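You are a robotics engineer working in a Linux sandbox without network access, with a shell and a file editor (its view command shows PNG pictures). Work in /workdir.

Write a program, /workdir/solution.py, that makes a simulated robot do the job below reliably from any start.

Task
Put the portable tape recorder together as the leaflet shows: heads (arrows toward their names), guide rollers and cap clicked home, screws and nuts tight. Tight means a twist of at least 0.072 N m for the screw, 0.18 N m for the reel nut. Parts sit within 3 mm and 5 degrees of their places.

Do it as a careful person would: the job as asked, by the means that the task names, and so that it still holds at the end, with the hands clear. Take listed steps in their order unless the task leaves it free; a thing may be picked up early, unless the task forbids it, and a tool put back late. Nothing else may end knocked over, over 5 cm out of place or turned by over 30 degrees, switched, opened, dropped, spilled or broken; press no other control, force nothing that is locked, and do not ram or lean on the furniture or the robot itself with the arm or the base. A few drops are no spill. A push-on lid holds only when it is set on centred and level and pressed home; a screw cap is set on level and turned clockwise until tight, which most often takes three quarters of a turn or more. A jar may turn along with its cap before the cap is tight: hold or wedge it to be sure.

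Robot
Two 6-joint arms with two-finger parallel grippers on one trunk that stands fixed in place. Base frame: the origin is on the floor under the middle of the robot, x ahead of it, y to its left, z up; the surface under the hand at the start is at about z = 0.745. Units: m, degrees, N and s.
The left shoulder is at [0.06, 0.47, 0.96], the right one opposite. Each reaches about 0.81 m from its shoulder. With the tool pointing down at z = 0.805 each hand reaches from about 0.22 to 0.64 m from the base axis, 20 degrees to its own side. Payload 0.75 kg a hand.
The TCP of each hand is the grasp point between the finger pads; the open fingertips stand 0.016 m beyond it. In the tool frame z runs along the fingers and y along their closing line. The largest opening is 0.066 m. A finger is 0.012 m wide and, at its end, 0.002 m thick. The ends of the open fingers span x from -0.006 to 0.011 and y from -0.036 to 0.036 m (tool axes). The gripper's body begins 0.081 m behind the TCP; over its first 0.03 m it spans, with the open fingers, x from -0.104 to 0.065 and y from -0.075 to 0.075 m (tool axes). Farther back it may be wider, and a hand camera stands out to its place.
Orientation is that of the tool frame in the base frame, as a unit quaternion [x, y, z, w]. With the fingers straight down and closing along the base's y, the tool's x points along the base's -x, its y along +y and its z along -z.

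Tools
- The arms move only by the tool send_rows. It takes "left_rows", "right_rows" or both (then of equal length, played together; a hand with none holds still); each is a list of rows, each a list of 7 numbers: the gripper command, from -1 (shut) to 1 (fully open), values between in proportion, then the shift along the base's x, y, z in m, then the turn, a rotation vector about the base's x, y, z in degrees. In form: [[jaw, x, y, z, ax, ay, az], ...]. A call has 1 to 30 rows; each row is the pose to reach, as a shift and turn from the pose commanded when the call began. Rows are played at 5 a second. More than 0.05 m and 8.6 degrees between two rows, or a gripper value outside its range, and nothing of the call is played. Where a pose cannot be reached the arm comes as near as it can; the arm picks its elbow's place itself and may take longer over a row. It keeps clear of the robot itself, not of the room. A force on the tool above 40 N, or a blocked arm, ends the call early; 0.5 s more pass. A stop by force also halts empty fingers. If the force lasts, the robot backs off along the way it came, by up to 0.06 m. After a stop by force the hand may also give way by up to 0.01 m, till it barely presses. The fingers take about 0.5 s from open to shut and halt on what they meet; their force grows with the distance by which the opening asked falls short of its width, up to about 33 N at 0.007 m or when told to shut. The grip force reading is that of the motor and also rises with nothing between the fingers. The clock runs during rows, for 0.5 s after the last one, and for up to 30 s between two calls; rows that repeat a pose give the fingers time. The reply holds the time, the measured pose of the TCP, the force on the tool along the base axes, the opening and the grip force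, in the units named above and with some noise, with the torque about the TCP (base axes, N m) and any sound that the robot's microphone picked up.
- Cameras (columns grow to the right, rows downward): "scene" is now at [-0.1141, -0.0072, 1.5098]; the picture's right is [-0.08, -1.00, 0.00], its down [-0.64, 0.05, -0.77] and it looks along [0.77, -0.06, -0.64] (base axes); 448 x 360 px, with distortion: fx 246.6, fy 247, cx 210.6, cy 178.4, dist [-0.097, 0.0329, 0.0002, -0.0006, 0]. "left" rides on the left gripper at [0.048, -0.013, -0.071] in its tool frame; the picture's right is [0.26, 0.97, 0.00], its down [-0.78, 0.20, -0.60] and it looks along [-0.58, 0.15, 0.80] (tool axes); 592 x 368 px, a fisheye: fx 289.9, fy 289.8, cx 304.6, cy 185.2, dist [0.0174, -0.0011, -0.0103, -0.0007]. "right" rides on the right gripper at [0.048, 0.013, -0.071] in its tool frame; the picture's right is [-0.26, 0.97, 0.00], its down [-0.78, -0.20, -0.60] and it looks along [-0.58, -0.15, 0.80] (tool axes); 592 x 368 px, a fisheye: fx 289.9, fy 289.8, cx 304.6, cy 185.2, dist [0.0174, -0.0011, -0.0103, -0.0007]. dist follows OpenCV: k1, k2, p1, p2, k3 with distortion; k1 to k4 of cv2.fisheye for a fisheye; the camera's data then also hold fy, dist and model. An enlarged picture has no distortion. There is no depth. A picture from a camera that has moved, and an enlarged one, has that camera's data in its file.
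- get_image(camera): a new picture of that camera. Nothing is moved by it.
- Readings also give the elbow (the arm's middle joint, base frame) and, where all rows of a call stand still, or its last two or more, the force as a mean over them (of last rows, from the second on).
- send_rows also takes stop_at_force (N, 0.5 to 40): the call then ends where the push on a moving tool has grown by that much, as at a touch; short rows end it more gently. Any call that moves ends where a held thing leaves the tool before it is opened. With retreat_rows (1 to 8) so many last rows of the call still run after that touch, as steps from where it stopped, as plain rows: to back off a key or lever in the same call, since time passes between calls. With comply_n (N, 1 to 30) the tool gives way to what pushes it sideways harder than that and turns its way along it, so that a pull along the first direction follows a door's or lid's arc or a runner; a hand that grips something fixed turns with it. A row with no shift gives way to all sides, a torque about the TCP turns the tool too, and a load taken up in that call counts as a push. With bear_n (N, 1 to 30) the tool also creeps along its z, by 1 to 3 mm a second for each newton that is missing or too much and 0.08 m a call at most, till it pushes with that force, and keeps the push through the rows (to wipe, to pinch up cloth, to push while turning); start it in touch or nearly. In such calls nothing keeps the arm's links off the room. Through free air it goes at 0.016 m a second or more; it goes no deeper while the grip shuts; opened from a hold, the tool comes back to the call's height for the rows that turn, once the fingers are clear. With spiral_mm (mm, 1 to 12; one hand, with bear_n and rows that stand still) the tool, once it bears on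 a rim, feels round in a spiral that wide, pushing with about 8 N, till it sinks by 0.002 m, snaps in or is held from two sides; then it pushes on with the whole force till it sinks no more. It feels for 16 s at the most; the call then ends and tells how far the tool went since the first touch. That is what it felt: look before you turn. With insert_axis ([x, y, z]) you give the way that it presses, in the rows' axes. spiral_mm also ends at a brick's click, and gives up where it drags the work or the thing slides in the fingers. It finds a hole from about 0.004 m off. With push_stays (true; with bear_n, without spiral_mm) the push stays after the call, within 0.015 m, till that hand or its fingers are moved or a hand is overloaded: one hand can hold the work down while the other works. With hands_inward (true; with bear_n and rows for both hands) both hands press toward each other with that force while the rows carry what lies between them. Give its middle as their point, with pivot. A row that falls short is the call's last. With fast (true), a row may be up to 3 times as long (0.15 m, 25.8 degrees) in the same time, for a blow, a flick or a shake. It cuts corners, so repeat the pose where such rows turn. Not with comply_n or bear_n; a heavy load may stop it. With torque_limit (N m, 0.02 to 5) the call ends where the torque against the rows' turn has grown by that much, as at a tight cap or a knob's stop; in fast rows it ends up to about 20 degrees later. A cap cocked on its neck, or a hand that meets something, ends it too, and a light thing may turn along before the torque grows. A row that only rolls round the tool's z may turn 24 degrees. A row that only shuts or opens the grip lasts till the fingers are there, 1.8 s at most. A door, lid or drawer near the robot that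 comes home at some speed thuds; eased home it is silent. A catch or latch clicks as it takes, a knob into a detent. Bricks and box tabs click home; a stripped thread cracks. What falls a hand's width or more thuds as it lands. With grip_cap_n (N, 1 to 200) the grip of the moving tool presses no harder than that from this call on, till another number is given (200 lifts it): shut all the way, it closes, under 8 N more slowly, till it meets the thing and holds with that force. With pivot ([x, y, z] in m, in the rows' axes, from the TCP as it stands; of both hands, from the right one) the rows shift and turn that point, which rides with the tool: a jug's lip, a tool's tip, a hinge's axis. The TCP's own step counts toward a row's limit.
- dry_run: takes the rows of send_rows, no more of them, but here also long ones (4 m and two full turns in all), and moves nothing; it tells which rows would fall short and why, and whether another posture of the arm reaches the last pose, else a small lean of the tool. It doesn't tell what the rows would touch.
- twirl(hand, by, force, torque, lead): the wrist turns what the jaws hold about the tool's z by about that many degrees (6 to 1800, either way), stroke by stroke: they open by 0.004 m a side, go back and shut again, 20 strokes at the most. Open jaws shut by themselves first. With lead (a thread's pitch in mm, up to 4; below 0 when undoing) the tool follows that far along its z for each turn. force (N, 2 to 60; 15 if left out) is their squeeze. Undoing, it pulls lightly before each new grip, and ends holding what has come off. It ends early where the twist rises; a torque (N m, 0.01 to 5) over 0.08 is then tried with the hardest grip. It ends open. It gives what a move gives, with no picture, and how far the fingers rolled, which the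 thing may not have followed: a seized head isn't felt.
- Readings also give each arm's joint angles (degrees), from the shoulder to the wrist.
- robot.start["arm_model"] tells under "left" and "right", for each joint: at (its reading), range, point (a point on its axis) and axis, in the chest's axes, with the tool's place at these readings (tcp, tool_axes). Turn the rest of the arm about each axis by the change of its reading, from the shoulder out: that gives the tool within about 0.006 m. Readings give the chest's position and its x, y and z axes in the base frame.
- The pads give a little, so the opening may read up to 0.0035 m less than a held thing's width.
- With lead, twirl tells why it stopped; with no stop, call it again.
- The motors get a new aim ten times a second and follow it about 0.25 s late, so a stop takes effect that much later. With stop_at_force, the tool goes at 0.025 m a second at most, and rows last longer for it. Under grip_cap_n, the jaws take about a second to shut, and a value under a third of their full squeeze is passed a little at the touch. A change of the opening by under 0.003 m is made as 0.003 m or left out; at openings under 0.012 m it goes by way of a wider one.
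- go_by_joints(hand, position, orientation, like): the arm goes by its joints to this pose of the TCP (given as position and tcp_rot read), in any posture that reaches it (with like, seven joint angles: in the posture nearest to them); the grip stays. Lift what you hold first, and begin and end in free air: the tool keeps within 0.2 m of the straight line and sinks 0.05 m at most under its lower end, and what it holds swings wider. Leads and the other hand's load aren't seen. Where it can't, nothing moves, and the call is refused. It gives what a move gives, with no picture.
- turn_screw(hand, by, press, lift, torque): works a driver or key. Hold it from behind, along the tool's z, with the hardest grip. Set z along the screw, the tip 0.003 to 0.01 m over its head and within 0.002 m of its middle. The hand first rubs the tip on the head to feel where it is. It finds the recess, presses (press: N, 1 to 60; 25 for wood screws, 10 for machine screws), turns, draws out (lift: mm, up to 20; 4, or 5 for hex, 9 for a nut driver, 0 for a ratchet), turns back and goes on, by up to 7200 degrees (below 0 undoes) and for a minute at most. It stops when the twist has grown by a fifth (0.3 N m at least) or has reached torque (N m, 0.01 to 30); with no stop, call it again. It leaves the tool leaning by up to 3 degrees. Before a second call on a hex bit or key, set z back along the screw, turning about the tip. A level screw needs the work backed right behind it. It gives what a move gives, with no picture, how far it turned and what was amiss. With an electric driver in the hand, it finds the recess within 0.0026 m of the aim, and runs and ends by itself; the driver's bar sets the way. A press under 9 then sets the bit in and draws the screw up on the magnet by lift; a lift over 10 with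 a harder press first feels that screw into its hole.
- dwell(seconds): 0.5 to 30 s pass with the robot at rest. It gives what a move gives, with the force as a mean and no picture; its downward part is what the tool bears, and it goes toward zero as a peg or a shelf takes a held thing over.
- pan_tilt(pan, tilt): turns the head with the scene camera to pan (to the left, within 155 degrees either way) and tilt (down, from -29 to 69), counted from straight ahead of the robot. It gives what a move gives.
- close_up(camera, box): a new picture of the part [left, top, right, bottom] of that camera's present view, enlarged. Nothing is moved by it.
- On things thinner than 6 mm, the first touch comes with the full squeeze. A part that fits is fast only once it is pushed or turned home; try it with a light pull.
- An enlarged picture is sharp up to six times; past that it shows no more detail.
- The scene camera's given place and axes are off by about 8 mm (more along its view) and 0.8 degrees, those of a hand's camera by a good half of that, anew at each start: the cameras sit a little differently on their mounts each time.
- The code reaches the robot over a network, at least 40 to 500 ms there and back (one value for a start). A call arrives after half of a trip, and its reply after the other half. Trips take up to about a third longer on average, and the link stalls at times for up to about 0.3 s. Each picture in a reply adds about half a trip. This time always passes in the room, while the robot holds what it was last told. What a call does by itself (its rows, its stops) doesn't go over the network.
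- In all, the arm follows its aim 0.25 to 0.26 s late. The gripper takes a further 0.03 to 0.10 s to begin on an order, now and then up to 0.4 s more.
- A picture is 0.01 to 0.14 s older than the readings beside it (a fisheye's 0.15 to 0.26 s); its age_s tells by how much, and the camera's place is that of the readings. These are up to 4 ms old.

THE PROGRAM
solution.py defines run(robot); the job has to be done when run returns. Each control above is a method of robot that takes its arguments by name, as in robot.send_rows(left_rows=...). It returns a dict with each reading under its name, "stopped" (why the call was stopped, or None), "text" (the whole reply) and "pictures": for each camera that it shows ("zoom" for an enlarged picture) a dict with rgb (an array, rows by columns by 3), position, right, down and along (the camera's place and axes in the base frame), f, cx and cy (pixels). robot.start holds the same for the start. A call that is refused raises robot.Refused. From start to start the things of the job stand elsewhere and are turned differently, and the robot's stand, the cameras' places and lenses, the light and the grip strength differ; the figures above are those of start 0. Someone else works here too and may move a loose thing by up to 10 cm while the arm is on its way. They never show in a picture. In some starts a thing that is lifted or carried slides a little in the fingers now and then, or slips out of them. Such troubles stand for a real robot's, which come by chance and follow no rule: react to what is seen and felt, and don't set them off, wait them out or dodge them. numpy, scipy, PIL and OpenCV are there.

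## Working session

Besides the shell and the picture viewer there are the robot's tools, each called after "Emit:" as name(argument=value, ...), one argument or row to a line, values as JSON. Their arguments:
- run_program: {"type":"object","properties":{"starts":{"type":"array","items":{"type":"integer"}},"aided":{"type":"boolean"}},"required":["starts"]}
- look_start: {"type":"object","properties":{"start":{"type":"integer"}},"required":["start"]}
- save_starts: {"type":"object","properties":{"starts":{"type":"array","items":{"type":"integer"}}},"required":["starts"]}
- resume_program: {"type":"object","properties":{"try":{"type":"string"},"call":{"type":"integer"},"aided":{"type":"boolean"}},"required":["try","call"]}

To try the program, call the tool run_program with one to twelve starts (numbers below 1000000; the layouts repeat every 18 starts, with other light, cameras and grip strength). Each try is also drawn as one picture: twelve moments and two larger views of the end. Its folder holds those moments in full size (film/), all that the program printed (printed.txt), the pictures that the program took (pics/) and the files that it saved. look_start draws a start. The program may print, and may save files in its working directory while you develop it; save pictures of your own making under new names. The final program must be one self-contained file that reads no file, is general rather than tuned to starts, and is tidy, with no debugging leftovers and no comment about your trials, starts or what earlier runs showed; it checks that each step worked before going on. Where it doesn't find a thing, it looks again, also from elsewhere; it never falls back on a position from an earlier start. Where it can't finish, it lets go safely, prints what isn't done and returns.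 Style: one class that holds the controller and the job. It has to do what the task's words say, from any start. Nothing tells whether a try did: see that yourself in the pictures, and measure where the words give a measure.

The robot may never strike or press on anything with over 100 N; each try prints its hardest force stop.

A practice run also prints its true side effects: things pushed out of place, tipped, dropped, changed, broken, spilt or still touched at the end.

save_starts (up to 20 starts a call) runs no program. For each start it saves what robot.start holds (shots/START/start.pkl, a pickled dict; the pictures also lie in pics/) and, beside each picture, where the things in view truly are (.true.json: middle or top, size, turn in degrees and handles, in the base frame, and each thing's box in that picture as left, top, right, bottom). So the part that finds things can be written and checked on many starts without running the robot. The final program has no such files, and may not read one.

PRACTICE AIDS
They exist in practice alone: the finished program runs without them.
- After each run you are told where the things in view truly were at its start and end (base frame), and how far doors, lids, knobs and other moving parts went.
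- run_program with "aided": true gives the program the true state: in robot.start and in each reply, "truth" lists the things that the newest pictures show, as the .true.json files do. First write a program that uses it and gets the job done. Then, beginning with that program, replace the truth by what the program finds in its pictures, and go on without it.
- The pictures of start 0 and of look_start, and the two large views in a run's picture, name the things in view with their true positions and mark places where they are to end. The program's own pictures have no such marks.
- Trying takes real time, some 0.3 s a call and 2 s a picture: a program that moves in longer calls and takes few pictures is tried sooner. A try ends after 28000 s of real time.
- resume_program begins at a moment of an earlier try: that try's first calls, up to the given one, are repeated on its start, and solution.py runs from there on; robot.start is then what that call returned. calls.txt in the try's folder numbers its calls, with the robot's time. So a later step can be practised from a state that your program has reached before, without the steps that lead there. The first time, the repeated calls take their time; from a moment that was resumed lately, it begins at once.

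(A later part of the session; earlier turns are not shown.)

View /workdir/dev/m.png

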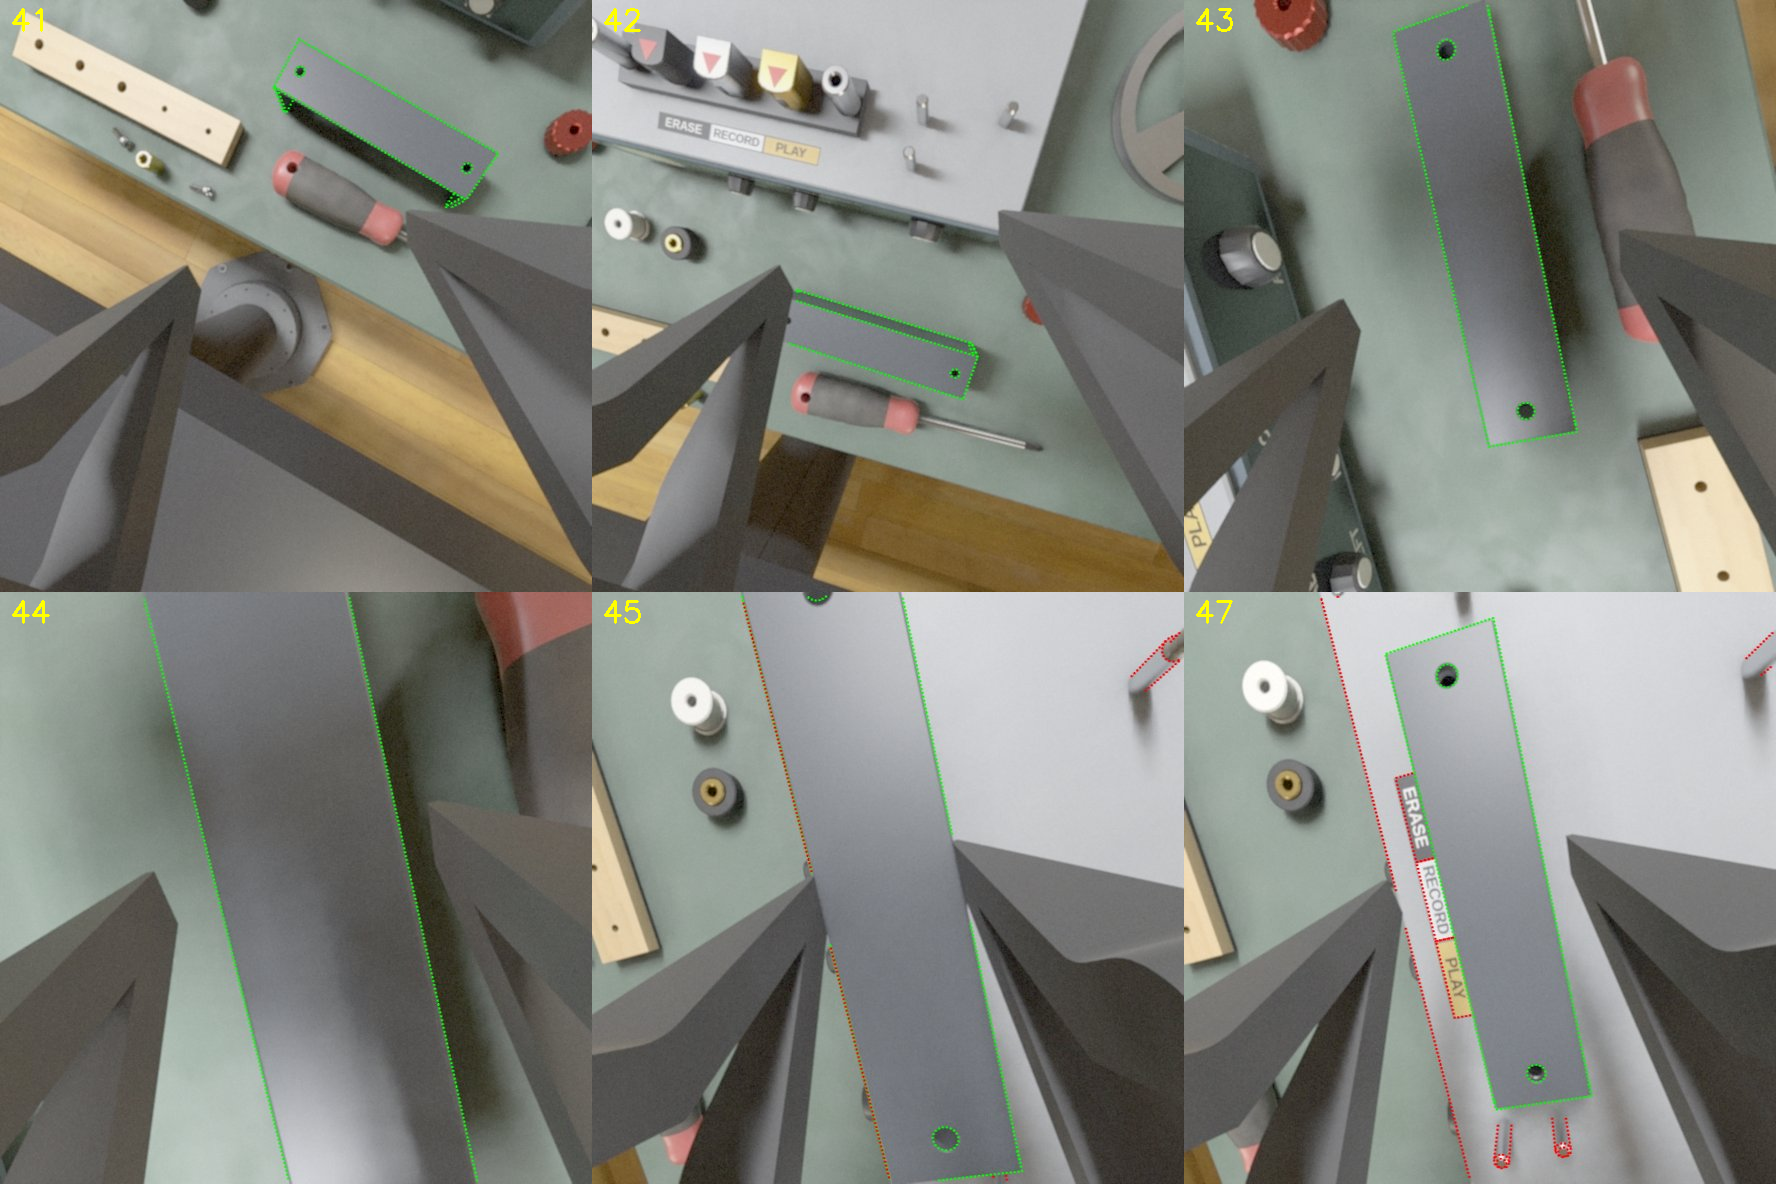

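```bash
cd /workdir; grep -v "##" runs/035_start237/log.txt | awk '$1>=490 && $1<=760' | grep -v "ease \|state at" | cut -c1-260; grep -v "##" runs/035_start237/log.txt | grep -E "things|SURVEY" | sed -n '1,2p' | cut -c1-330
```

```text
   492 look left -> v046
   492   held 0.87 grip at [ 3.3  0.1 13.1] slid [-0.89  0.09 -0.43] [1.1 0.1 2. ] gap 7.8
   492   rec True 0.72 135 [-0.2  0.6 -0.4 -0.1  0.1  0.1]
   492   MEASURE head cover True 0.85 [-0.6  0.2  1.2] yaw 0.27 tilt 0.16 truth []
   496   settle 5 calls, miss [-0.8 -0.  -0.6] of 1 Fz -2.0
   497 look left -> v047
   497   held 0.85 grip at [ 3.3  0.1 13.1] slid [0.   0.   0.01] [ 0.  -0.1  0. ] gap 7.8
   497   rec True 0.73 137 [ 0.1 -0.2 -0.2 -0.   0.   0. ]
   497   MEASURE head cover True 0.88 [-1.3 -0.1  1.2] yaw 0.22 tilt 0.06 truth []
   499   settle 2 calls, miss [0.3 0.1 1. ] of 0.5 Fz -0.5
   513   EASE True 5.91 rest 5 clear 17.5
   514   grip 18 -> 17.9 0.0
   516 look left -> v048
   516   rec True 0.76 155 [-0.1 -0.1 -0.   0.  -0.   0. ]
   516   MEASURE screw True 0.73 [-0.1 -0.2  4.9] yaw -0.04 tilt 1.5 truth []
   516 ===== screw 5 insert
   532 look left -> v049
   532   rest screw False 0.58 0.0 moved [-0.    0.01  0.04] at [534.9 838.1 748.7] tilt 81.0
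   532 MISHAP screw: the screw is not where it was
   532    in ['run', 'advance', 'insert', 'fetch', 'visit']
   533   grip 66 -> 66.1 0.1
   538 overview [1920  690] -> v050
   538   spot 0.72 [544.  -73.7 816.6] -81.94
   538   things 0.74 emeel:1.31 reble:1.43 block:1.31 emeel:1.02 guler:1.27 renut:1.31 rocap:1.30 piler:1.23 renut:1.22 caeve:1.19 screw:0.97
   538   things 0.81 guler:0.91
   538 SURVEY 17 rec [555.2 -63.  814.4] -81.33 err [ 1.1 -0.2 -0.1 -2.8 -1.7  0.2] [-0.7 -0.1  0.1  1.4 -2.4 -3.3] [-9.6 10.6 -0.1 -0.  -0.   0.6] cpu 65.46 MB 337
   538 ===== screw 5 insert
   538 TAKE screw right lean -50 cost 1.33 rise 0.0 last True end [ 502.8 -117.5  833.4] 109 0 tilts 31 50 cpu 65.58
   560 look right -> v051
   560   rest screw False 0.55 0.34 moved [  0.2 -25.9   0. ] at [ 319.7 -308.1  748.8] tilt 81.0
   575 look right -> v052
   575   rest screw False 0.6 0.22 moved [ 1.4 -2.   0. ] at [ 321.  -284.3  748.7] tilt 81.0
   575 MISHAP screw: the screw is not where it was
   575    in ['run', 'advance', 'insert', 'fetch', 'take', 'visit']
   576   grip 66 -> 65.5 0.0
   582 overview [1920  690] -> v053
   582   spot 0.72 [544.  -73.7 816.6] -81.93
   582   things 0.74 emeel:1.32 reble:1.44 block:1.35 emeel:1.01 scver:1.01 renut:1.31 rocap:1.31 guler:1.27 piler:1.23 renut:1.22 caeve:1.19 screw:0.97
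   582   things 0.81 guler:0.91
   582 SURVEY 18 rec [555.2 -63.  814.4] -81.33 err [ 1.1 -0.2 -0.1 -2.8 -1.7  0.2] [-0.7 -0.1  0.1  1.4 -2.4 -3.3] [-9.6 10.6 -0.1 -0.  -0.   0.6] cpu 85.17 MB 341
   582 ===== screw 5 insert
   611 look right -> v054
   611   rest screw False 0.58 0.11 moved [-4.5  2.2  0. ] at [ 353.2 -314.1  748.8] tilt 81.0
   611 MISHAP screw: the screw is not where it was
   611    in ['run', 'advance', 'insert', 'fetch', 'visit']
   612   grip 66 -> 65.5 0.0
   618 overview [1920  690] -> v055
   618   spot 0.71 [544.  -73.7 816.7] -81.94
   618   things 0.74 emeel:1.31 reble:1.43 block:1.35 emeel:1.01 scver:1.01 renut:1.31 rocap:1.30 guler:1.24 piler:1.23 renut:1.21 caeve:1.20 screw:0.93
   618   things 0.81 guler:0.92
   618 SURVEY 18 rec [555.2 -63.  814.4] -81.33 err [ 1.1 -0.2 -0.1 -2.8 -1.7  0.2] [-0.7 -0.1  0.1  1.4 -2.4 -3.3] [-9.6 10.6 -0.1 -0.  -0.   0.6] cpu 104.07 MB 348
   618 ===== screw 5 insert
   618 TAKE screw left lean -100 cost 5.21 rise 0.0 last False end [367.  144.6 747.1] -120 81 tilts 19 19 cpu 104.61
   643 look left -> v056
   643   rest screw False 0.56 0.0 moved [ 2.2 -2.3  0.3] at [423.9  83.5 748.7] tilt 81.0
   647 look left -> v057
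   647   rest screw False 0.63 0.21 moved [  4.4 -17.2   0.3] at [426.1  68.6 748.7] tilt 81.0
   647 MISHAP screw: the screw is not where it was
   647    in ['run', 'advance', 'insert', 'fetch', 'take', 'visit']
   649   grip 66 -> 66.1 0.1
   654 overview [1920  690] -> v058
   654   spot 0.7 [544.  -73.7 816.7] -81.93
   654   things 0.74 block:1.34 emeel:1.31 emeel:1.27 reble:1.43 scver:1.14 renut:1.30 rocap:1.30 guler:1.26 renut:1.23 piler:1.23 caeve:1.19 guler:1.10 screw:0.99
   654   things 0.81 guler:0.90
   654 SURVEY 18 rec [555.2 -63.  814.4] -81.33 err [ 1.1 -0.2 -0.1 -2.8 -1.7  0.2] [-0.7 -0.1  0.1  1.4 -2.4 -3.3] [-9.6 10.6 -0.1 -0.  -0.   0.6] cpu 120.63 MB 348
   654 ===== screw 5 insert
   654 TAKE screw right lean -60 cost 3.48 rise 0.0 last True end [ 502.8 -117.5  833.4] 109 0 tilts 21 60 cpu 121.17
   676 look right -> v059
   676   rest screw True 0.66 0.8 moved [ 0.04  0.89 -0.34] at [ 319.9 -372.2  748.2] tilt 81.01
   679   settle 2 calls, miss [-0.2 -0.9 -0. ] of 1.5 Fz 1.5
   680 look right -> v060
   688   settle 9 calls, miss [ 0.  -0.6 -0.6] of 0.6 Fz 0.5
   698   settle 13 calls, miss [-0.2 -0.9 -0.3] of 0.6 Fz 13.3
   698   second 0.88 [-0.5  0.3  0.   0.4  0.1 -0.1]
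   700   !! stopped in row 1 (right hand): the force on the tool passed its limit at 40 N (the readings are from after the stop); the commande ['grip', 'g', 'take', 'g', 'fetch']
   700   grip 0 -> 9.0 2.6
   707 look right -> v061
   707   held 0.60 0.69 grip at [ 3.1  0.  12.1] slid [-1.   0.  -0.9] [-0.   0.2  0.1] gap 8.1
   707   rec True 0.91 104 [-0.2 -0.4 -0.1 -0.1  0.   0. ]
   707   MEASURE head cover True 0.75 [-0.3  0.7  0.5] yaw 0.12 tilt 0.38 truth []
   709   settle 2 calls, miss [0.5 0.2 0.4] of 1 Fz 0.9
   710 look right -> v062
   710   held 0.63 grip at [ 3.2  0.  12.1] slid [ 0.07 -0.01 -0.07] [-0.  -0.1 -0. ] gap 8.1
   710   rec True 0.87 103 [ 0.   0.   0.1  0.   0.  -0. ]
   710   MEASURE head cover True 0.69 [-0.3  0.9  0.6] yaw 0.22 tilt 0.32 truth []
   713   settle 3 calls, miss [-0.1  0.1  0.2] of 0.5 Fz 1.3
   736   EASE False 12.09 rest 5 clear 17.5
   739 look right -> v063
   739   held 0.66 grip at [ 3.4 -0.1 12.2] slid [ 0.26 -0.08  0.1 ] [-1.6 -2.9 -2.7] gap 7.6
   739   rec True 0.86 140 [-0.  -0.4 -0.3 -0.1 -0.   0.1]
   739   MEASURE head cover True 0.63 [-0.6  0.5  0.1] yaw -0.47 tilt 0.14 truth []
   742   settle 2 calls, miss [-0.1 -0.4  0.5] of 1 Fz 1.6
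   742 look right -> v064
   742   held 0.77 grip at [ 3.4 -0.1 12.2] slid [ 0.01 -0.01 -0.01] [-0.2 -0.2 -0.3] gap 7.6
   742   rec True 0.89 97 [ 0.2  0.2 -0.1  0.1 -0.  -0.1]
   742   MEASURE head cover True 0.79 [-0.7  0.6  0.1] yaw -0.4 tilt 0.32 truth []
   745   settle 3 calls, miss [0.2 0.1 0. ] of 0.5 Fz 0.8
   758   EASE True 5.62 rest 5 clear 17.5
   759   grip 18 -> 17.9 0.0
    69   things 0.74 emeel:1.31 reble:1.43 block:1.37 hever:1.24 emeel:1.02 scver:0.99 guler:1.27 renut:1.30 rocap:1.30 screw:1.28 eread:1.26 piler:1.23 renut:1.22 plead:1.18 caeve:1.17 reead:1.13 screw:1.00
    69 SURVEY 17 rec [554.6 -63.5 814.5] -81.25 err [ 1.1 -0.2 -0.1 -2.8 -1.7  0.1] [-0.7 -0.2  0.2  1.4 -2.4 -3.5] [-9.2  9.9 -0.  -0.  -0.   0.7] cpu 29.48 MB 293
```

```bash
cd /workdir; grep -v "##" runs/035_start237/log.txt | awk '$1>=1385 && $1<=1810' | grep -v "ease \|state at\|settle\|slide\|creep\|press" | cut -c1-220; sed -n '/^def find_things/,$p' dev/src/c_vision.py
```

```text
  1385 look left -> v088
  1385   rest roller cap True 0.78 0.87 moved [-1.5 -0.8  0.3] at [409.5 357.7 750.8] tilt 0.16
  1390 look left -> v089
  1390 TAKE roller cap left lean -20 cost 2.74 rise 0.0 last False end [362.  -32.  744.5] 180 0 tilts 20 20 cpu 135.44
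  1398 look left -> v090
  1398   rest roller cap False 0.32 0.0 moved [-0.4  8.2  3.1] at [409.1 365.9 753.9] tilt 90.0
  1408 look left -> v091
  1408   rest roller cap False 0.37 0.0 moved [9.9 4.  3.1] at [419.4 361.7 753.9] tilt 90.0
  1408 MISHAP roller cap: the roller cap is not where it was
  1408    in ['run', 'advance', 'insert', 'fetch', 'take', 'visit']
  1410   grip 66 -> 66.1 0.0
  1415 overview [1920  690] -> v092
  1415   spot 0.72 [543.6 -73.2 816.7] -82.06
  1415   things 0.74 emeel:1.31 reble:1.44 block:1.35 emeel:1.15 guler:1.28 renut:1.31 rocap:1.31 renut:1.22
  1415   things 0.81 
  1415 SURVEY 16 rec [555.  -63.4 814.2] -81.51 err [ 1.1 -0.1 -0.2 -2.8 -1.7  0.2] [-0.7 -0.1  0.2  1.4 -2.4 -3.3] [-9.2 10.3 -0.3 -0.  -0.   0.4] cpu 144.2 MB 356
  1415 ===== roller cap 8 insert
  1415 TAKE roller cap left lean -10 cost 2.8 rise 0.0 last False end [362.  -32.  744.5] 165 0 tilts 10 10 cpu 144.81
  1430 look left -> v093
  1430   rest roller cap True 0.76 0.89 moved [-1.6 -1.4  0.5] at [345.8 410.5 750.8] tilt 0.04
  1435 look left -> v094
  1439   second 0.9 [ 0.2 -0.2 -0.1  0.   0.3  0. ]
  1440   grip 0 -> 16.5 32.8
  1448 look left -> v095
  1448   held 0.85 grip at [ 2.5  0.1 11.1] slid [-0.17  0.1   0.62] [-0.6  0.2  0.2] gap 16.5
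  1451   grip 27 -> 27.4 0.0
  1452 TAKE roller cap right lean -5 cost 0.0 rise 0.0 last True end [ 487.4 -159.4  830.2] -22 0 tilts 5 5 cpu 145.93
  1466 look right -> v096
  1466   rest roller cap True 0.79 0.84 moved [ 2.2 -2.   0.3] at [364.2 -34.  750.7] tilt 0.09
  1470 look right -> v097
  1480   second 0.92 [0.7 0.3 0.4 0.  0.4 0. ]
  1482   grip 0 -> 16.8 33.1
  1489 look right -> v098
  1489   held 0.89 grip at [ 3.1 -0.1 11.1] slid [-1.4 -0.1  0.1] [ 0.3 -0.1 -0.2] gap 16.8
  1489   rec True 0.80 258 [ 0.7  0.2  0.1 -0.  -0.  -0.2]
  1491 look right -> v099
  1491   held 0.92 grip at [ 3.1 -0.1 11.2] slid [-0.01 -0.01  0.06] [ 0.1  0.1 -0. ] gap 16.8
  1491   rec True 0.82 222 [ 0.   0.2 -0.1  0.   0.  -0.1]
  1503 look right -> v100
  1503   held 0.93 grip at [ 3.2 -0.1 11.2] slid [0.09 0.05 0.02] [-0.2  0.9 -0. ] gap 16.8
  1503   rec True 0.79 207 [-0.1  0.2  0.2  0.   0.1 -0. ]
  1510   grip 27 -> 26.9 0.1
  1512 look right -> v101
  1512   rec True 0.75 249 [ 0.1 -0.1 -0.1 -0.   0.   0. ]
  1512   MEASURE roller cap True 0.95 [0.1 0.1 0.8] yaw 0.11 tilt 0.61 truth []
  1512 ===== roller cap 8 finish
  1512 ===== guide roller 9 insert
  1512 TAKE guide roller left lean 15 cost 0.15 rise 0.0 last True end [487.   53.7 814.1] 128 0 tilts 15 15 cpu 147.86
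  1525 look left -> v102
  1525   rest guide roller True 0.7 0.83 moved [-1.7 -1.1  1. ] at [350.9 199.2 754.1] tilt 0.24
  1528 look left -> v103
  1536   second 0.87 [ 0.4  0.   0.2 -0.1 -0.2 -0.1]
  1537   grip 0 -> 23.5 33.2
  1543 look left -> v104
  1543   held 0.83 grip at [2.7 0.1 9.4] slid [-1.6  0.1  0.3] [ 0.2 -0.7  0.2] gap 23.5
  1543   rec True 0.84 114 [ 0.7 -0.3 -0.5 -0.1  0.1  0.1]
  1547 look left -> v105
  1547   held 0.84 grip at [2.7 0.1 9.3] slid [ 0.04  0.01 -0.05] [-0.  0. -0.] gap 23.5
  1547   rec True 0.88 106 [ 0.3 -0.1  0.   0.1  0.   0. ]
  1572 look left -> v106
  1572   held 0.81 grip at [3.3 0.  9. ] slid [ 0.57 -0.11 -0.35] [-1.2 16.3  0.2] gap 23.5
  1572   rec True 0.82 118 [-0.  -0.2 -0.1 -0.   0.   0. ]
  1577 look left -> v107
  1577   held 0.82 grip at [ 3.4 -0.   9. ] slid [ 0.05 -0.02 -0.01] [ 0.   0.2 -0. ] gap 23.5
  1577   rec True 0.85 131 [0.1 0.4 0.5 0.2 0.2 0.1]
  1590 look left -> v108
  1590   held 0.82 grip at [3.3 0.  8.9] slid [-0.11  0.04 -0.1 ] [ 0.  -2.3 -0. ] gap 23.5
  1590   rec True 0.83 103 [ 0.   0.1 -0.1 -0.  -0.   0. ]
  1598   grip 34 -> 33.6 0.1
  1600 look left -> v109
  1600   rec True 0.88 120 [ 0.4 -0.2 -0.1  0.   0.1  0. ]
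  1600   MEASURE guide roller True 0.89 [-0.9 -0.1  0.6] yaw -0.33 tilt 0.4 truth []
  1600 ===== guide roller 9 finish
  1600 ===== guide roller 10 insert
  1615 look right -> v110
  1615   rec True 0.78 242 [ 0.1 -0.8 -0.2 -0.1 -0.1 -0.1]
  1615   things 0.74 
  1615   things 0.81 
  1615   things 0.85 
  1627 look left -> v111
  1627   rec True 0.77 258 [-0.8 -0.4 -0.6 -0.1  0.1  0.1]
  1627   things 0.74 
  1627   things 0.81 
  1627   things 0.85 
  1645 look right -> v112
  1645   rec True 0.80 227 [ 0.2 -0.1 -0.4 -0.  -0.1 -0.1]
  1645   things 0.74 
  1645   things 0.81 
  1645   things 0.85 
  1657 look left -> v113
  1657   things 0.74 
  1660 look left -> v114
  1660   things 0.74 
  1665 look left -> v115
  1665   things 0.74 
  1669 look left -> v116
  1669   things 0.74 
  1684 look right -> v117
  1684   things 0.74 
  1688 look right -> v118
  1688   things 0.74 guler:1.02
  1693 look right -> v119
  1693   things 0.74 
  1693 MISHAP guide roller: the guide roller is nowhere to be seen
  1693    in ['run', 'advance', 'insert', 'fetch', 'search']
  1695   grip 66 -> 65.8 0.0
  1700 overview [1920  690] -> v120
  1700   spot 0.72 [543.7 -73.3 816.7] -82.12
  1700   things 0.74 emeel:1.30 reble:1.44 block:1.35 emeel:1.03 renut:1.30 renut:1.22
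  1700   things 0.81 
  1700 SURVEY 16 rec [554.7 -63.7 814.3] -81.5 err [ 1.1 -0.1 -0.1 -2.8 -1.7  0.2] [-0.7 -0.1  0.2  1.4 -2.4 -3.4] [-9.  10.  -0.2  0.  -0.   0.4] cpu 172.23 MB 356
  1700 ===== guide roller 10 insert
  1722 look right -> v121
  1722   rec True 0.76 255 [-0.1 -0.1 -0.  -0.  -0.1 -0.1]
  1722   things 0.74 
  1722   things 0.81 
  1722   things 0.85 
  1733 look left -> v122
  1733   rec True 0.73 264 [-0.4 -0.1 -0.4  0.   0.1  0.1]
  1733   things 0.74 
  1733   things 0.81 
  1733   things 0.85 
  1753 look right -> v123
  1753   rec True 0.79 218 [ 0.2  0.  -0.5 -0.1 -0.1 -0.1]
  1753   things 0.74 
  1753   things 0.81 
  1753   things 0.85 
  1764 look left -> v124
  1764   things 0.74 
  1767 look left -> v125
  1767   things 0.74 
  1773 look left -> v126
  1773   things 0.74 
  1776 look left -> v127
  1776   things 0.74 
  1791 look right -> v128
  1791   things 0.74 
  1795 look right -> v129
  1795   things 0.74 guler:1.05
  1800 look right -> v130
  1800   things 0.74 
  1800 MISHAP guide roller: the guide roller is nowhere to be seen
  1800    in ['run', 'advance', 'insert', 'fetch', 'search']
  1802   grip 66 -> 65.8 0.0
  1808 overview [1920  690] -> v131
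  1808   spot 0.72 [543.6 -73.3 816.7] -82.12
  1808   things 0.74 emeel:1.30 reble:1.44 block:1.35 emeel:1.02 scver:1.01 renut:1.31 renut:1.22
  1808   things 0.81 
  1808 SURVEY 17 rec [554.6 -63.6 814.3] -81.52 err [ 1.1 -0.1 -0.1 -2.8 -1.7  0.3] [-0.7 -0.1  0.2  1.4 -2.4 -3.4] [-9.1  9.9 -0.2  0.  -0.   0.4] cpu 195.83 MB 356
  1808 ===== guide roller 10 insert
def find_things(view, wanted, height, refuted=()):
    """The likeliest poses for a list of kinds' names. Large things and clear cases are settled first, and blanked."""
    things, missing, taken, tried = THINGS, list(wanted), [], {}
    large = sorted((name for name in things if things[name].radius > 0.025), key=lambda name: -things[name].radius)
    small = sorted(set(things) - set(large), key=lambda name: (things[name].period, name))
    rounds = [([name], 1.25) for name in large] + [(large, 0.95)] + [([name], 1.27) for name in small] + [(small, 1.1), (small, 0.85)]
    for names, least in rounds:
        options, thorough = [], least < 1
        _, blobs, stats, _ = cv2.connectedComponentsWithStats(np.uint8(view.stuff))
        for name in (name for name in names if name in missing):
            thing = things[name]
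            for place in candidates(view, thing, height, missing.count(name) + 3 * thorough):
                key = (name, thorough, *(place / 0.003).round())
                if key not in tried:
                    rests = thing.rests + thing.perches if thorough else thing.rests[:thing.usual]
                    tried[key] = find(view, thing, rests, place, 0.8 * thing.radius, ((2, 2, 1), (0.4, 0.4, 6)))
                result = tried[key]
                mask = silhouette(view, placed(lumps(thing.shape), result.pose), 3)
                labels, counts = np.unique(blobs[mask & view.stuff], return_counts=True)
                share = counts.sum() / max(stats[labels, cv2.CC_STAT_AREA].sum(), 1)
                doubted = sum(other == name and np.linalg.norm(spot - result.pose[:3, 3]) < thing.radius for other, spot in refuted)
                result.merit = result.colour + 0.4 * result.score + 0.3 * share - 0.15 * doubted
                result.merit -= 0.3 * wrong_shade(view, name, result.pose)
                options += [(name, result, mask)] * int(result.merit > least)
        for name, result, mask in sorted(options, key=lambda option: -option[1].merit):
            if name in missing and view.stuff[mask].mean() > 0.3:
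                missing.remove(name)
                taken.append((name, result))
                view.stuff &= ~silhouette(view, placed(lumps(things[name].shape), result.pose), 11 if name in large else 5)
                blank(view, mask)
    return taken
```

```bash
cd /workdir; ls runs/035_start237 | grep -E "head|floor"; python3 - <<'EOF'
import cv2,numpy as np
a=cv2.imread('/workdir/runs/035_start237/v001_head.jpg');print(a.shape)
import glob
b=[cv2.imread(glob.glob('/workdir/runs/035_start237/v%03d_*.jpg'%n)[0]) for n in (117,118,119)]
b=np.hstack([cv2.resize(i,(640,640)) for i in b])
cv2.imwrite('/workdir/dev/m.png',np.vstack([cv2.resize(a,(1920,int(a.shape[0]*1920/a.shape[1]))),b]))
EOF
```

```text
v001_floor.png
v001_head.jpg
v050_floor.png
v050_head.jpg
v053_floor.png
v053_head.jpg
v055_floor.png
v055_head.jpg
v058_floor.png
v058_head.jpg
v092_floor.png
v092_head.jpg
v120_floor.png
v120_head.jpg
v131_floor.png
v131_head.jpg
v142_floor.png
v142_head.jpg
v153_floor.png
v153_head.jpg
v164_floor.png
v164_head.jpg
(690, 1920, 3)
```

View /workdir/dev/m.png

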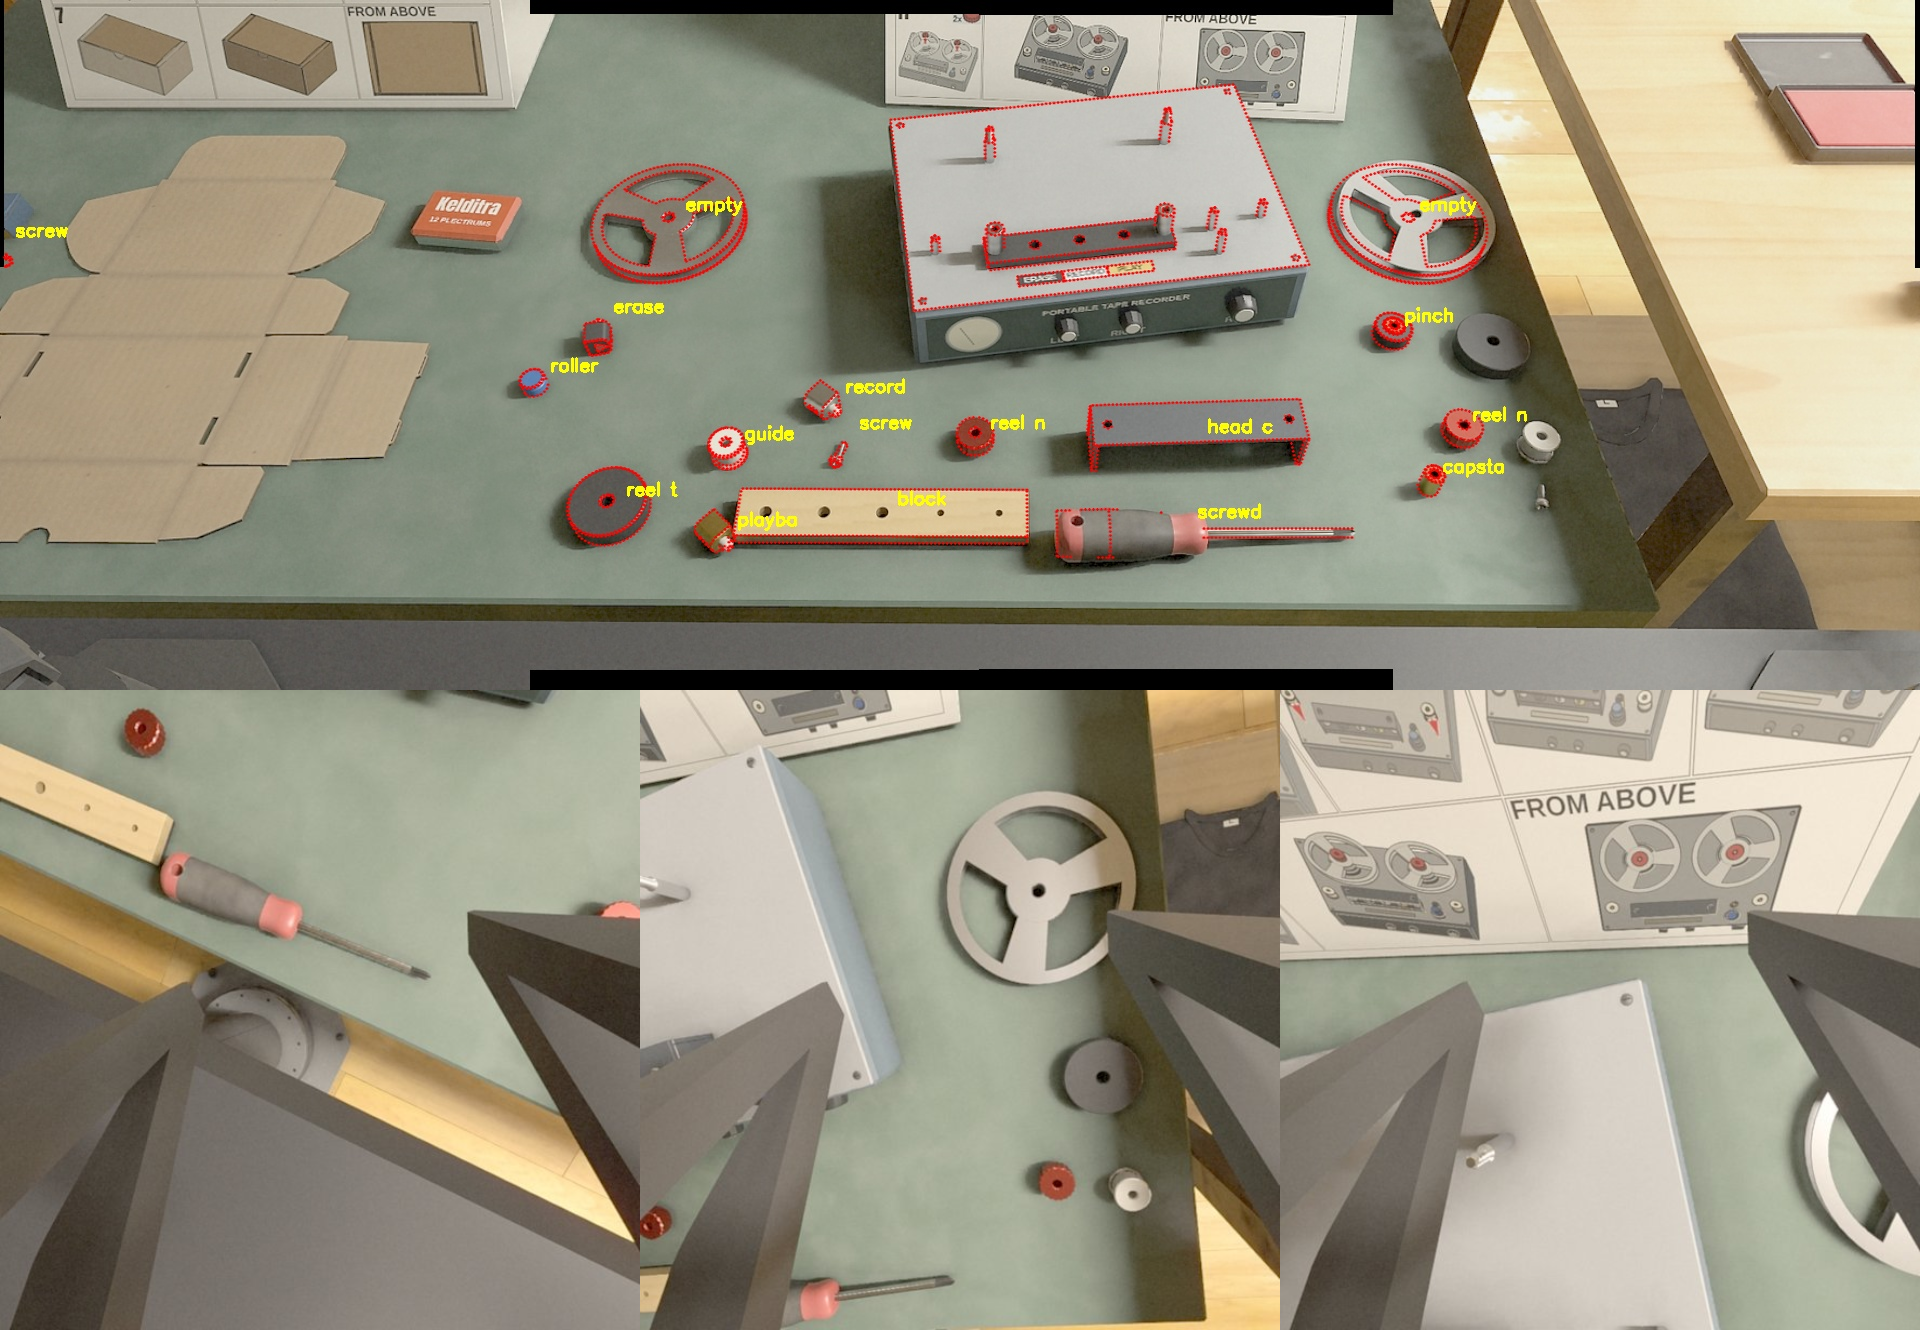

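```bash
cd /workdir; sed -n '/^def add_paints/,/^def closed_side/p' dev/src/c_vision.py; ls dev/t_*.py | tr '\n' ' '
```

```text
def add_paints(view, mat, ledge=None, slender=False):
    """Gives the view a map (0 to 200) of how well each pixel agrees with each paint, and a mask of what is not bare
    ground. The ground is the mat and, where a mask of it is given, a ledge; slender things show on that by their edges."""
    tint = tints(view) - mat.astype(np.float32)
    near = np.float32((np.hypot(tint[..., 1], tint[..., 2]) < 0.07) & (abs(tint[..., 0]) < 0.6))[..., None]
    small = cv2.GaussianBlur(cv2.resize(np.dstack([tint * near, near]), None, fx=1 / 8, fy=1 / 8, interpolation=cv2.INTER_AREA), (0, 0), 6)
    tint -= cv2.resize(small[..., :3] / (small[..., 3:] + 0.03), tuple(view.size))
    tint -= deep_shadows(tint)
    light, red, blue = np.moveaxis(tint, 2, 0)
    green = np.exp(-(np.hypot(red, blue) / 0.08) ** 2)
    bare = np.minimum(green, sigmoid((0.35 - light) / 0.08) * sigmoid((light + 1.1) / 0.1))
    if ledge is not None and ledge.any():
        away = (tint[ledge] - np.median(tint[ledge], 0)) / (0.2, 0.06, 0.06)
        bare[ledge] = green[ledge] = ~sharp_spots(light)[ledge] if slender else np.exp(-(away ** 2).sum(1))
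    rough = sigmoid((cv2.GaussianBlur(abs(light - cv2.GaussianBlur(light, (0, 0), 2)), (0, 0), 1.5) - 0.05) / 0.01)
    grey = np.exp(-(np.hypot(red - 0.15, blue - 0.17) / 0.22) ** 4) * (1 - bare)
    dim, bright = sigmoid((-0.3 - light) / 0.12), sigmoid((light - 0.3) / 0.1)
    yellow = sigmoid((red - blue - 0.3) / 0.06) * sigmoid((-blue - 0.4 * red + 0.05) / 0.06)
    mirror = np.maximum(0.15 + 0.5 * (1 - bare), 0.7 * rough)
    glare = sigmoid((view.rgb[..., 1].astype(np.float32) - 225) / 8)
    paints = {
        "ground": green, "gap": np.maximum(green, 0.5), "white": grey * (0.5 - 0.3 * dim + 0.5 * bright), "deck": grey * (1 - dim),
        "dark": np.maximum(grey * (0.45 + 0.55 * dim) * (1 - 0.7 * bright), 0.6 * dim * green),
        "steel": np.maximum(grey, mirror), "silver": np.maximum(grey * (1 - 0.5 * dim), mirror + 0.15 * green),
        "gold": np.maximum.reduce([yellow, 0.5 * grey * bright, 0.9 * glare]), "red": sigmoid((red - 0.45) / 0.07) * (1 - yellow),
        "blue": sigmoid((blue - red - 0.45) / 0.08), "slate": np.exp(-(np.hypot(red - 0.09, blue - 0.19) / 0.11) ** 4)}
    view.paints = {name: np.uint8(200 * paint) for name, paint in paints.items()}
    view.stuff = cv2.GaussianBlur(bare * (1 - 0.8 * rough), (0, 0), 1.2) < 0.45
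    view.lit_mat, view.light, view.white = (green > 0.5) & (light > -0.6), np.float16(light), grey * bright > 0.5


def blank(view, mask):
    """Takes pixels that are accounted for out of the search."""
    view.stuff = cv2.morphologyEx(np.uint8(view.stuff & ~mask), cv2.MORPH_OPEN, cv2.getStructuringElement(cv2.MORPH_ELLIPSE, (5, 5))) > 0
    for name, paint in view.paints.items():
        paint[mask] = 140 if name == "ground" else 70


def stencils(view, shape, pose, corner, zoom, size):
    """The masks of a shape's paints in a patch of the picture, and of the bare ground around it."""
    local, names, labels = inv(view.pose) @ pose, ["ground"], np.zeros((size, size), np.uint8)
    eye = inv(local)[:3, 3]
    bodies = sorted(lumps(shape), key=lambda body: -np.linalg.norm(body.points.mean(0) - eye))
    patches = [each for each in shape if each.facing is not None and each.facing @ (eye - each.points[0]) > 0]
    on_top = [body for body in bodies if patches and body.points[:, 2].min() >= patches[0].points[0, 2] - 1e-6]
    for each in bodies + patches + on_top:
        if each.paint:
            names += [each.paint] * (each.paint not in names)
            spots = np.int32((project(view, carry(local, each.points)) - corner) * zoom * 16)
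            cv2.fillPoly(labels, [cv2.convexHull(spots) if each.facing is None else spots], names.index(each.paint), shift=4)
    masks = {name: labels == i for i, name in enumerate(names)}
    masks["ground"] &= cv2.dilate(labels, cv2.getStructuringElement(cv2.MORPH_ELLIPSE, (7, 7))) > 0
    weights = {name: mask.sum() ** 0.7 for name, mask in masks.items() if mask.any()}
    total = sum(weights.values())
    return {name: np.float32(masks[name] * (weight / total / masks[name].sum())) for name, weight in weights.items()}


def match(view, thing, poses, reach):
    """Slides each of some poses with one middle over the level within reach (m): the best colour score and pose of each."""
    middle = carry(poses[0], thing.middle)
    depth = carry(inv(view.pose), middle)[2]
    zoom = min(18 * depth / (view.f * thing.radius) * max(1, thing.radius / 0.04) ** 0.5, 1)
    half = int(1.35 * thing.radius * view.f / depth * zoom) + 5
    slide = int(np.ceil(reach * view.f / depth * zoom))
    corner, side = pixels(view, middle) - half / zoom, 2 * (half + slide) + 1
    warp = np.c_[zoom * np.eye(2), slide - zoom * corner]
    spectra, found, size = {}, [], (fft.next_fast_len(side, True),) * 2
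    for pose in poses:
        total = np.zeros((size[0], size[1] // 2 + 1), np.complex64)
        for name, stencil in stencils(view, thing.shape, pose, corner, zoom, 2 * half + 1).items():
            if name not in spectra:
                spectra[name] = fft.rfft2(np.float32(cv2.warpAffine(view.paints[name], warp, (side, side), borderValue=60)) / 200 + 1e-4, size)
            total += spectra[name] * fft.rfft2(stencil, size).conj()
        _, best, _, at = cv2.minMaxLoc(fft.irfft2(total, size)[:2 * slide + 1, :2 * slide + 1].copy())
        there = ground(view, pixels(view, middle) + (np.array(at) - slide) / zoom, middle[2])
        found.append((best, frame(origin=there - middle) @ pose))
    return found


def find(view, thing, rests, place, reach, doubt, keep=0, expected=None):
    """The best account of a thing in one of some rests within reach of a place; doubt is in mm and degrees."""
    found, results = [], []
    for index, rest in enumerate(rests):
        round_view = thing.period < 90 and abs(rest[2, 2]) > 0.9
        yaws = [0] if round_view else np.arange(0, 360 if thing.period < 90 else thing.period, 15 if thing.radius < 0.07 else 6)
        odd = 0.05 * (index >= thing.usual if expected is None else expected[2, :3] @ rest[2, :3] < 0.97) * (thing.period > 90)
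        odd += 0.05 * any(rest is perch for perch in thing.perches)
        found += [(score - odd, odd, pose) for score, pose in match(view, thing, frame(origin=place) @ turn("z", yaws) @ rest, reach)]
    found.sort(key=lambda each: -each[0])
    for score, odd, pose in found:
        if results and (score < max(found[0][0] - 0.15, 0.45) or len(results) > 13):
            break
        if all(np.linalg.norm(apart(pose, other.pose)[3:]) > 0.2 for other in results):
            middle = frame(origin=carry(pose, thing.middle))
            result = fit(view, thing.shape, pose, seen_from(inv(pose) @ middle, spread(*doubt)), keep)
            result.colour = match(view, thing, [result.pose], 0)[0][0] - odd
            results.append(result)
    points = max(np.mean([result.points for result in results]), 1)
    return max(results, key=lambda result: result.colour + 0.8 * (result.score - 0.5) * (result.points / points if thing.radius > 0.05 else 1))


def candidates(view, thing, height, count):
    """Places on a level where a thing's main paint shows: so many that stand out, and each lone blob of a fit size."""
    main = max(lumps(thing.shape), key=lambda body: bool(body.paint) * np.ptp(body.points, axis=0).sum()).paint
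    paint = np.float32(view.paints["deck" if thing is RECORDER else main] * view.stuff) / 200
    size = thing.scale * MM * view.f / np.linalg.norm(ground(view, view.size / 2, height) - view.pose[:3, 3])
    zoom = min(6 / size, 1)
    inside, around = (cv2.resize(each, None, fx=zoom, fy=zoom, interpolation=cv2.INTER_AREA) for each in (paint, np.float32(view.stuff)))
    contrast = cv2.GaussianBlur(inside, (0, 0), 0.6 * size * zoom) - 0.8 * cv2.GaussianBlur(around, (0, 0), 1.5 * size * zoom)
    _, blobs, stats, middles = cv2.connectedComponentsWithStats(np.uint8(view.stuff))
    areas, painted = stats[:, cv2.CC_STAT_AREA], np.bincount(blobs.ravel(), paint.ravel())
    spots = list(middles[(areas > 0.5 * size ** 2) & (areas < 9 * size ** 2) & (painted > 0.2 * areas)])
    for _ in range(count):
        _, peak, _, at = cv2.minMaxLoc(contrast)
        cv2.circle(contrast, at, int(1.5 * size * zoom), 0, -1)
        if peak > 0.03 and all(np.linalg.norm(spot - np.array(at) / zoom) > 0.6 * size for spot in spots):
            spots.append((np.array(at) + 0.5) / zoom)
    return [np.r_[ground(view, spot, height + thing.rests[0][2, 3] + 5 * MM)[:2], height] for spot in spots]


def stitch(tiles, f=1200):
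    """One picture from enlargements that a resting camera took."""
    corners = np.array([(np.array([(0, 0), tile["rgb"].shape[1::-1]]) - (tile["cx"], tile["cy"])) * f / tile["f"] for tile in tiles])
    low, size = corners[:, 0].min(0), np.ptp(corners, axis=(0, 1)).astype(int)
    total = np.zeros((size[1], size[0], 4), np.float32)
    for tile, corner in zip(tiles, corners[:, 0]):
        weight = np.minimum.outer(*(np.minimum(np.arange(n), np.arange(n)[::-1]) for n in tile["rgb"].shape[:2]))
        weight = weight.clip(0.01, 20)[..., None]
        layer = np.dstack([tile["rgb"] * weight, weight]).astype(np.float32)
        total += cv2.warpAffine(layer, np.c_[np.eye(2) * f / tile["f"], corner - low], tuple(size))
    return dict(tiles[0], rgb=np.uint8(total[..., :3] / total[..., 3:].clip(1e-6)), f=f, cx=-low[0], cy=-low[1])


def table_mask(view):
    """The pixels of the table top, with what lies on it. Things may cut off small patches of its mat from the rest."""
    bare = np.uint8(opened(view.lit_mat, 9))
    _, labels, stats, middles = cv2.connectedComponentsWithStats(bare)
    shares = stats[1:, cv2.CC_STAT_AREA] / stats[1:, cv2.CC_STAT_AREA].max()
    corner = ground(view, cv2.findNonZero(np.uint8(np.isin(labels, 1 + np.flatnonzero(shares > 0.1))))[::20, 0], TABLE).min(0)
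    within = (ground(view, middles[1:], TABLE) > corner)[:, :2].all(1)
    large = cv2.findNonZero(np.uint8(np.isin(labels, 1 + np.flatnonzero(within & (shares > 0.004)))))[:, 0]
    spots = np.int32(np.vstack([large, pixels(view, corner + (6 * MM, 0, 0))]))
    hull = cv2.fillConvexPoly(np.zeros_like(bare), cv2.convexHull(spots), 1)
    return cv2.erode(hull, np.ones((7, 7), np.uint8)) > 0


def overhead(view, mask):
    """A mask of pixels on the table's level as a mask of the cells of a relief."""
    square = np.float32([(200, 500), (600, 500), (600, 1000), (200, 1000)])
    spots = pixels(view, np.c_[square * MM + MAP_CORNER, np.full(4, TABLE)])
    return cv2.warpPerspective(np.uint8(mask), cv2.getPerspectiveTransform(np.float32(spots), square[:, ::-1].copy()), MAP_SIZE[::-1]) > 0


def floor_of(view, table):
    """The relief of what is left in a view when all known things are blanked, and the mask of its bare cells."""
    floor = np.full(MAP_SIZE, TABLE, np.float32)
    for mask, least, height in ((view.light > -0.25, 7, 0.02), (view.white, 35, 0.2)):
        floor[opened(overhead(view, view.stuff & mask), least)] = TABLE + height
    mat = overhead(view, table)
    beside = cv2.distanceTransform(np.uint8(~mat), cv2.DIST_L2, 3) * (np.arange(MAP_SIZE[1]) < mat.any(0).argmax() + 20)
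    for distance, height in SIDE_TABLE:
        floor[beside > distance] = height
    trunk = floor[:int((TRUNK_FRONT - MAP_CORNER[0]) / MM)]
    np.maximum(trunk, TRUNK_TOP, out=trunk)
    return floor, mat & (floor < TABLE + MM)


def closed_side(view, pose):
dev/t_80.py dev/t_91.py dev/t_99.py dev/t_arm.py dev/t_col.py dev/t_cov3.py dev/t_cover.py dev/t_ctl.py dev/t_depth.py dev/t_dim.py dev/t_ease.py dev/t_easef.py dev/t_easej.py dev/t_fing.py dev/t_grip.py dev/t_held.py dev/t_heldscrew.py dev/t_id.py dev/t_id2.py dev/t_id3.py dev/t_lay.py dev/t_lean.py dev/t_ledge.py dev/t_ledge2.py dev/t_ly.py dev/t_map.py dev/t_mask.py dev/t_mos.py dev/t_one.py dev/t_parts.py dev/t_plan.py dev/t_pres.py dev/t_reach.py dev/t_reach2.py dev/t_rec.py dev/t_rec2.py dev/t_rect.py dev/t_reelrec.py dev/t_room.py dev/t_screwmodel.py dev/t_screws.py dev/t_screws2.py dev/t_screwtune.py dev/t_seat.py dev/t_seat2.py dev/t_second.py dev/t_shade.py dev/t_shade2.py dev/t_side.py dev/t_side2.py dev/t_state.py dev/t_strokes.py dev/t_surv.py dev/t_tow.py dev/t_tow2.py dev/t_tow3.py dev/t_tq.py dev/t_wind.py 
```

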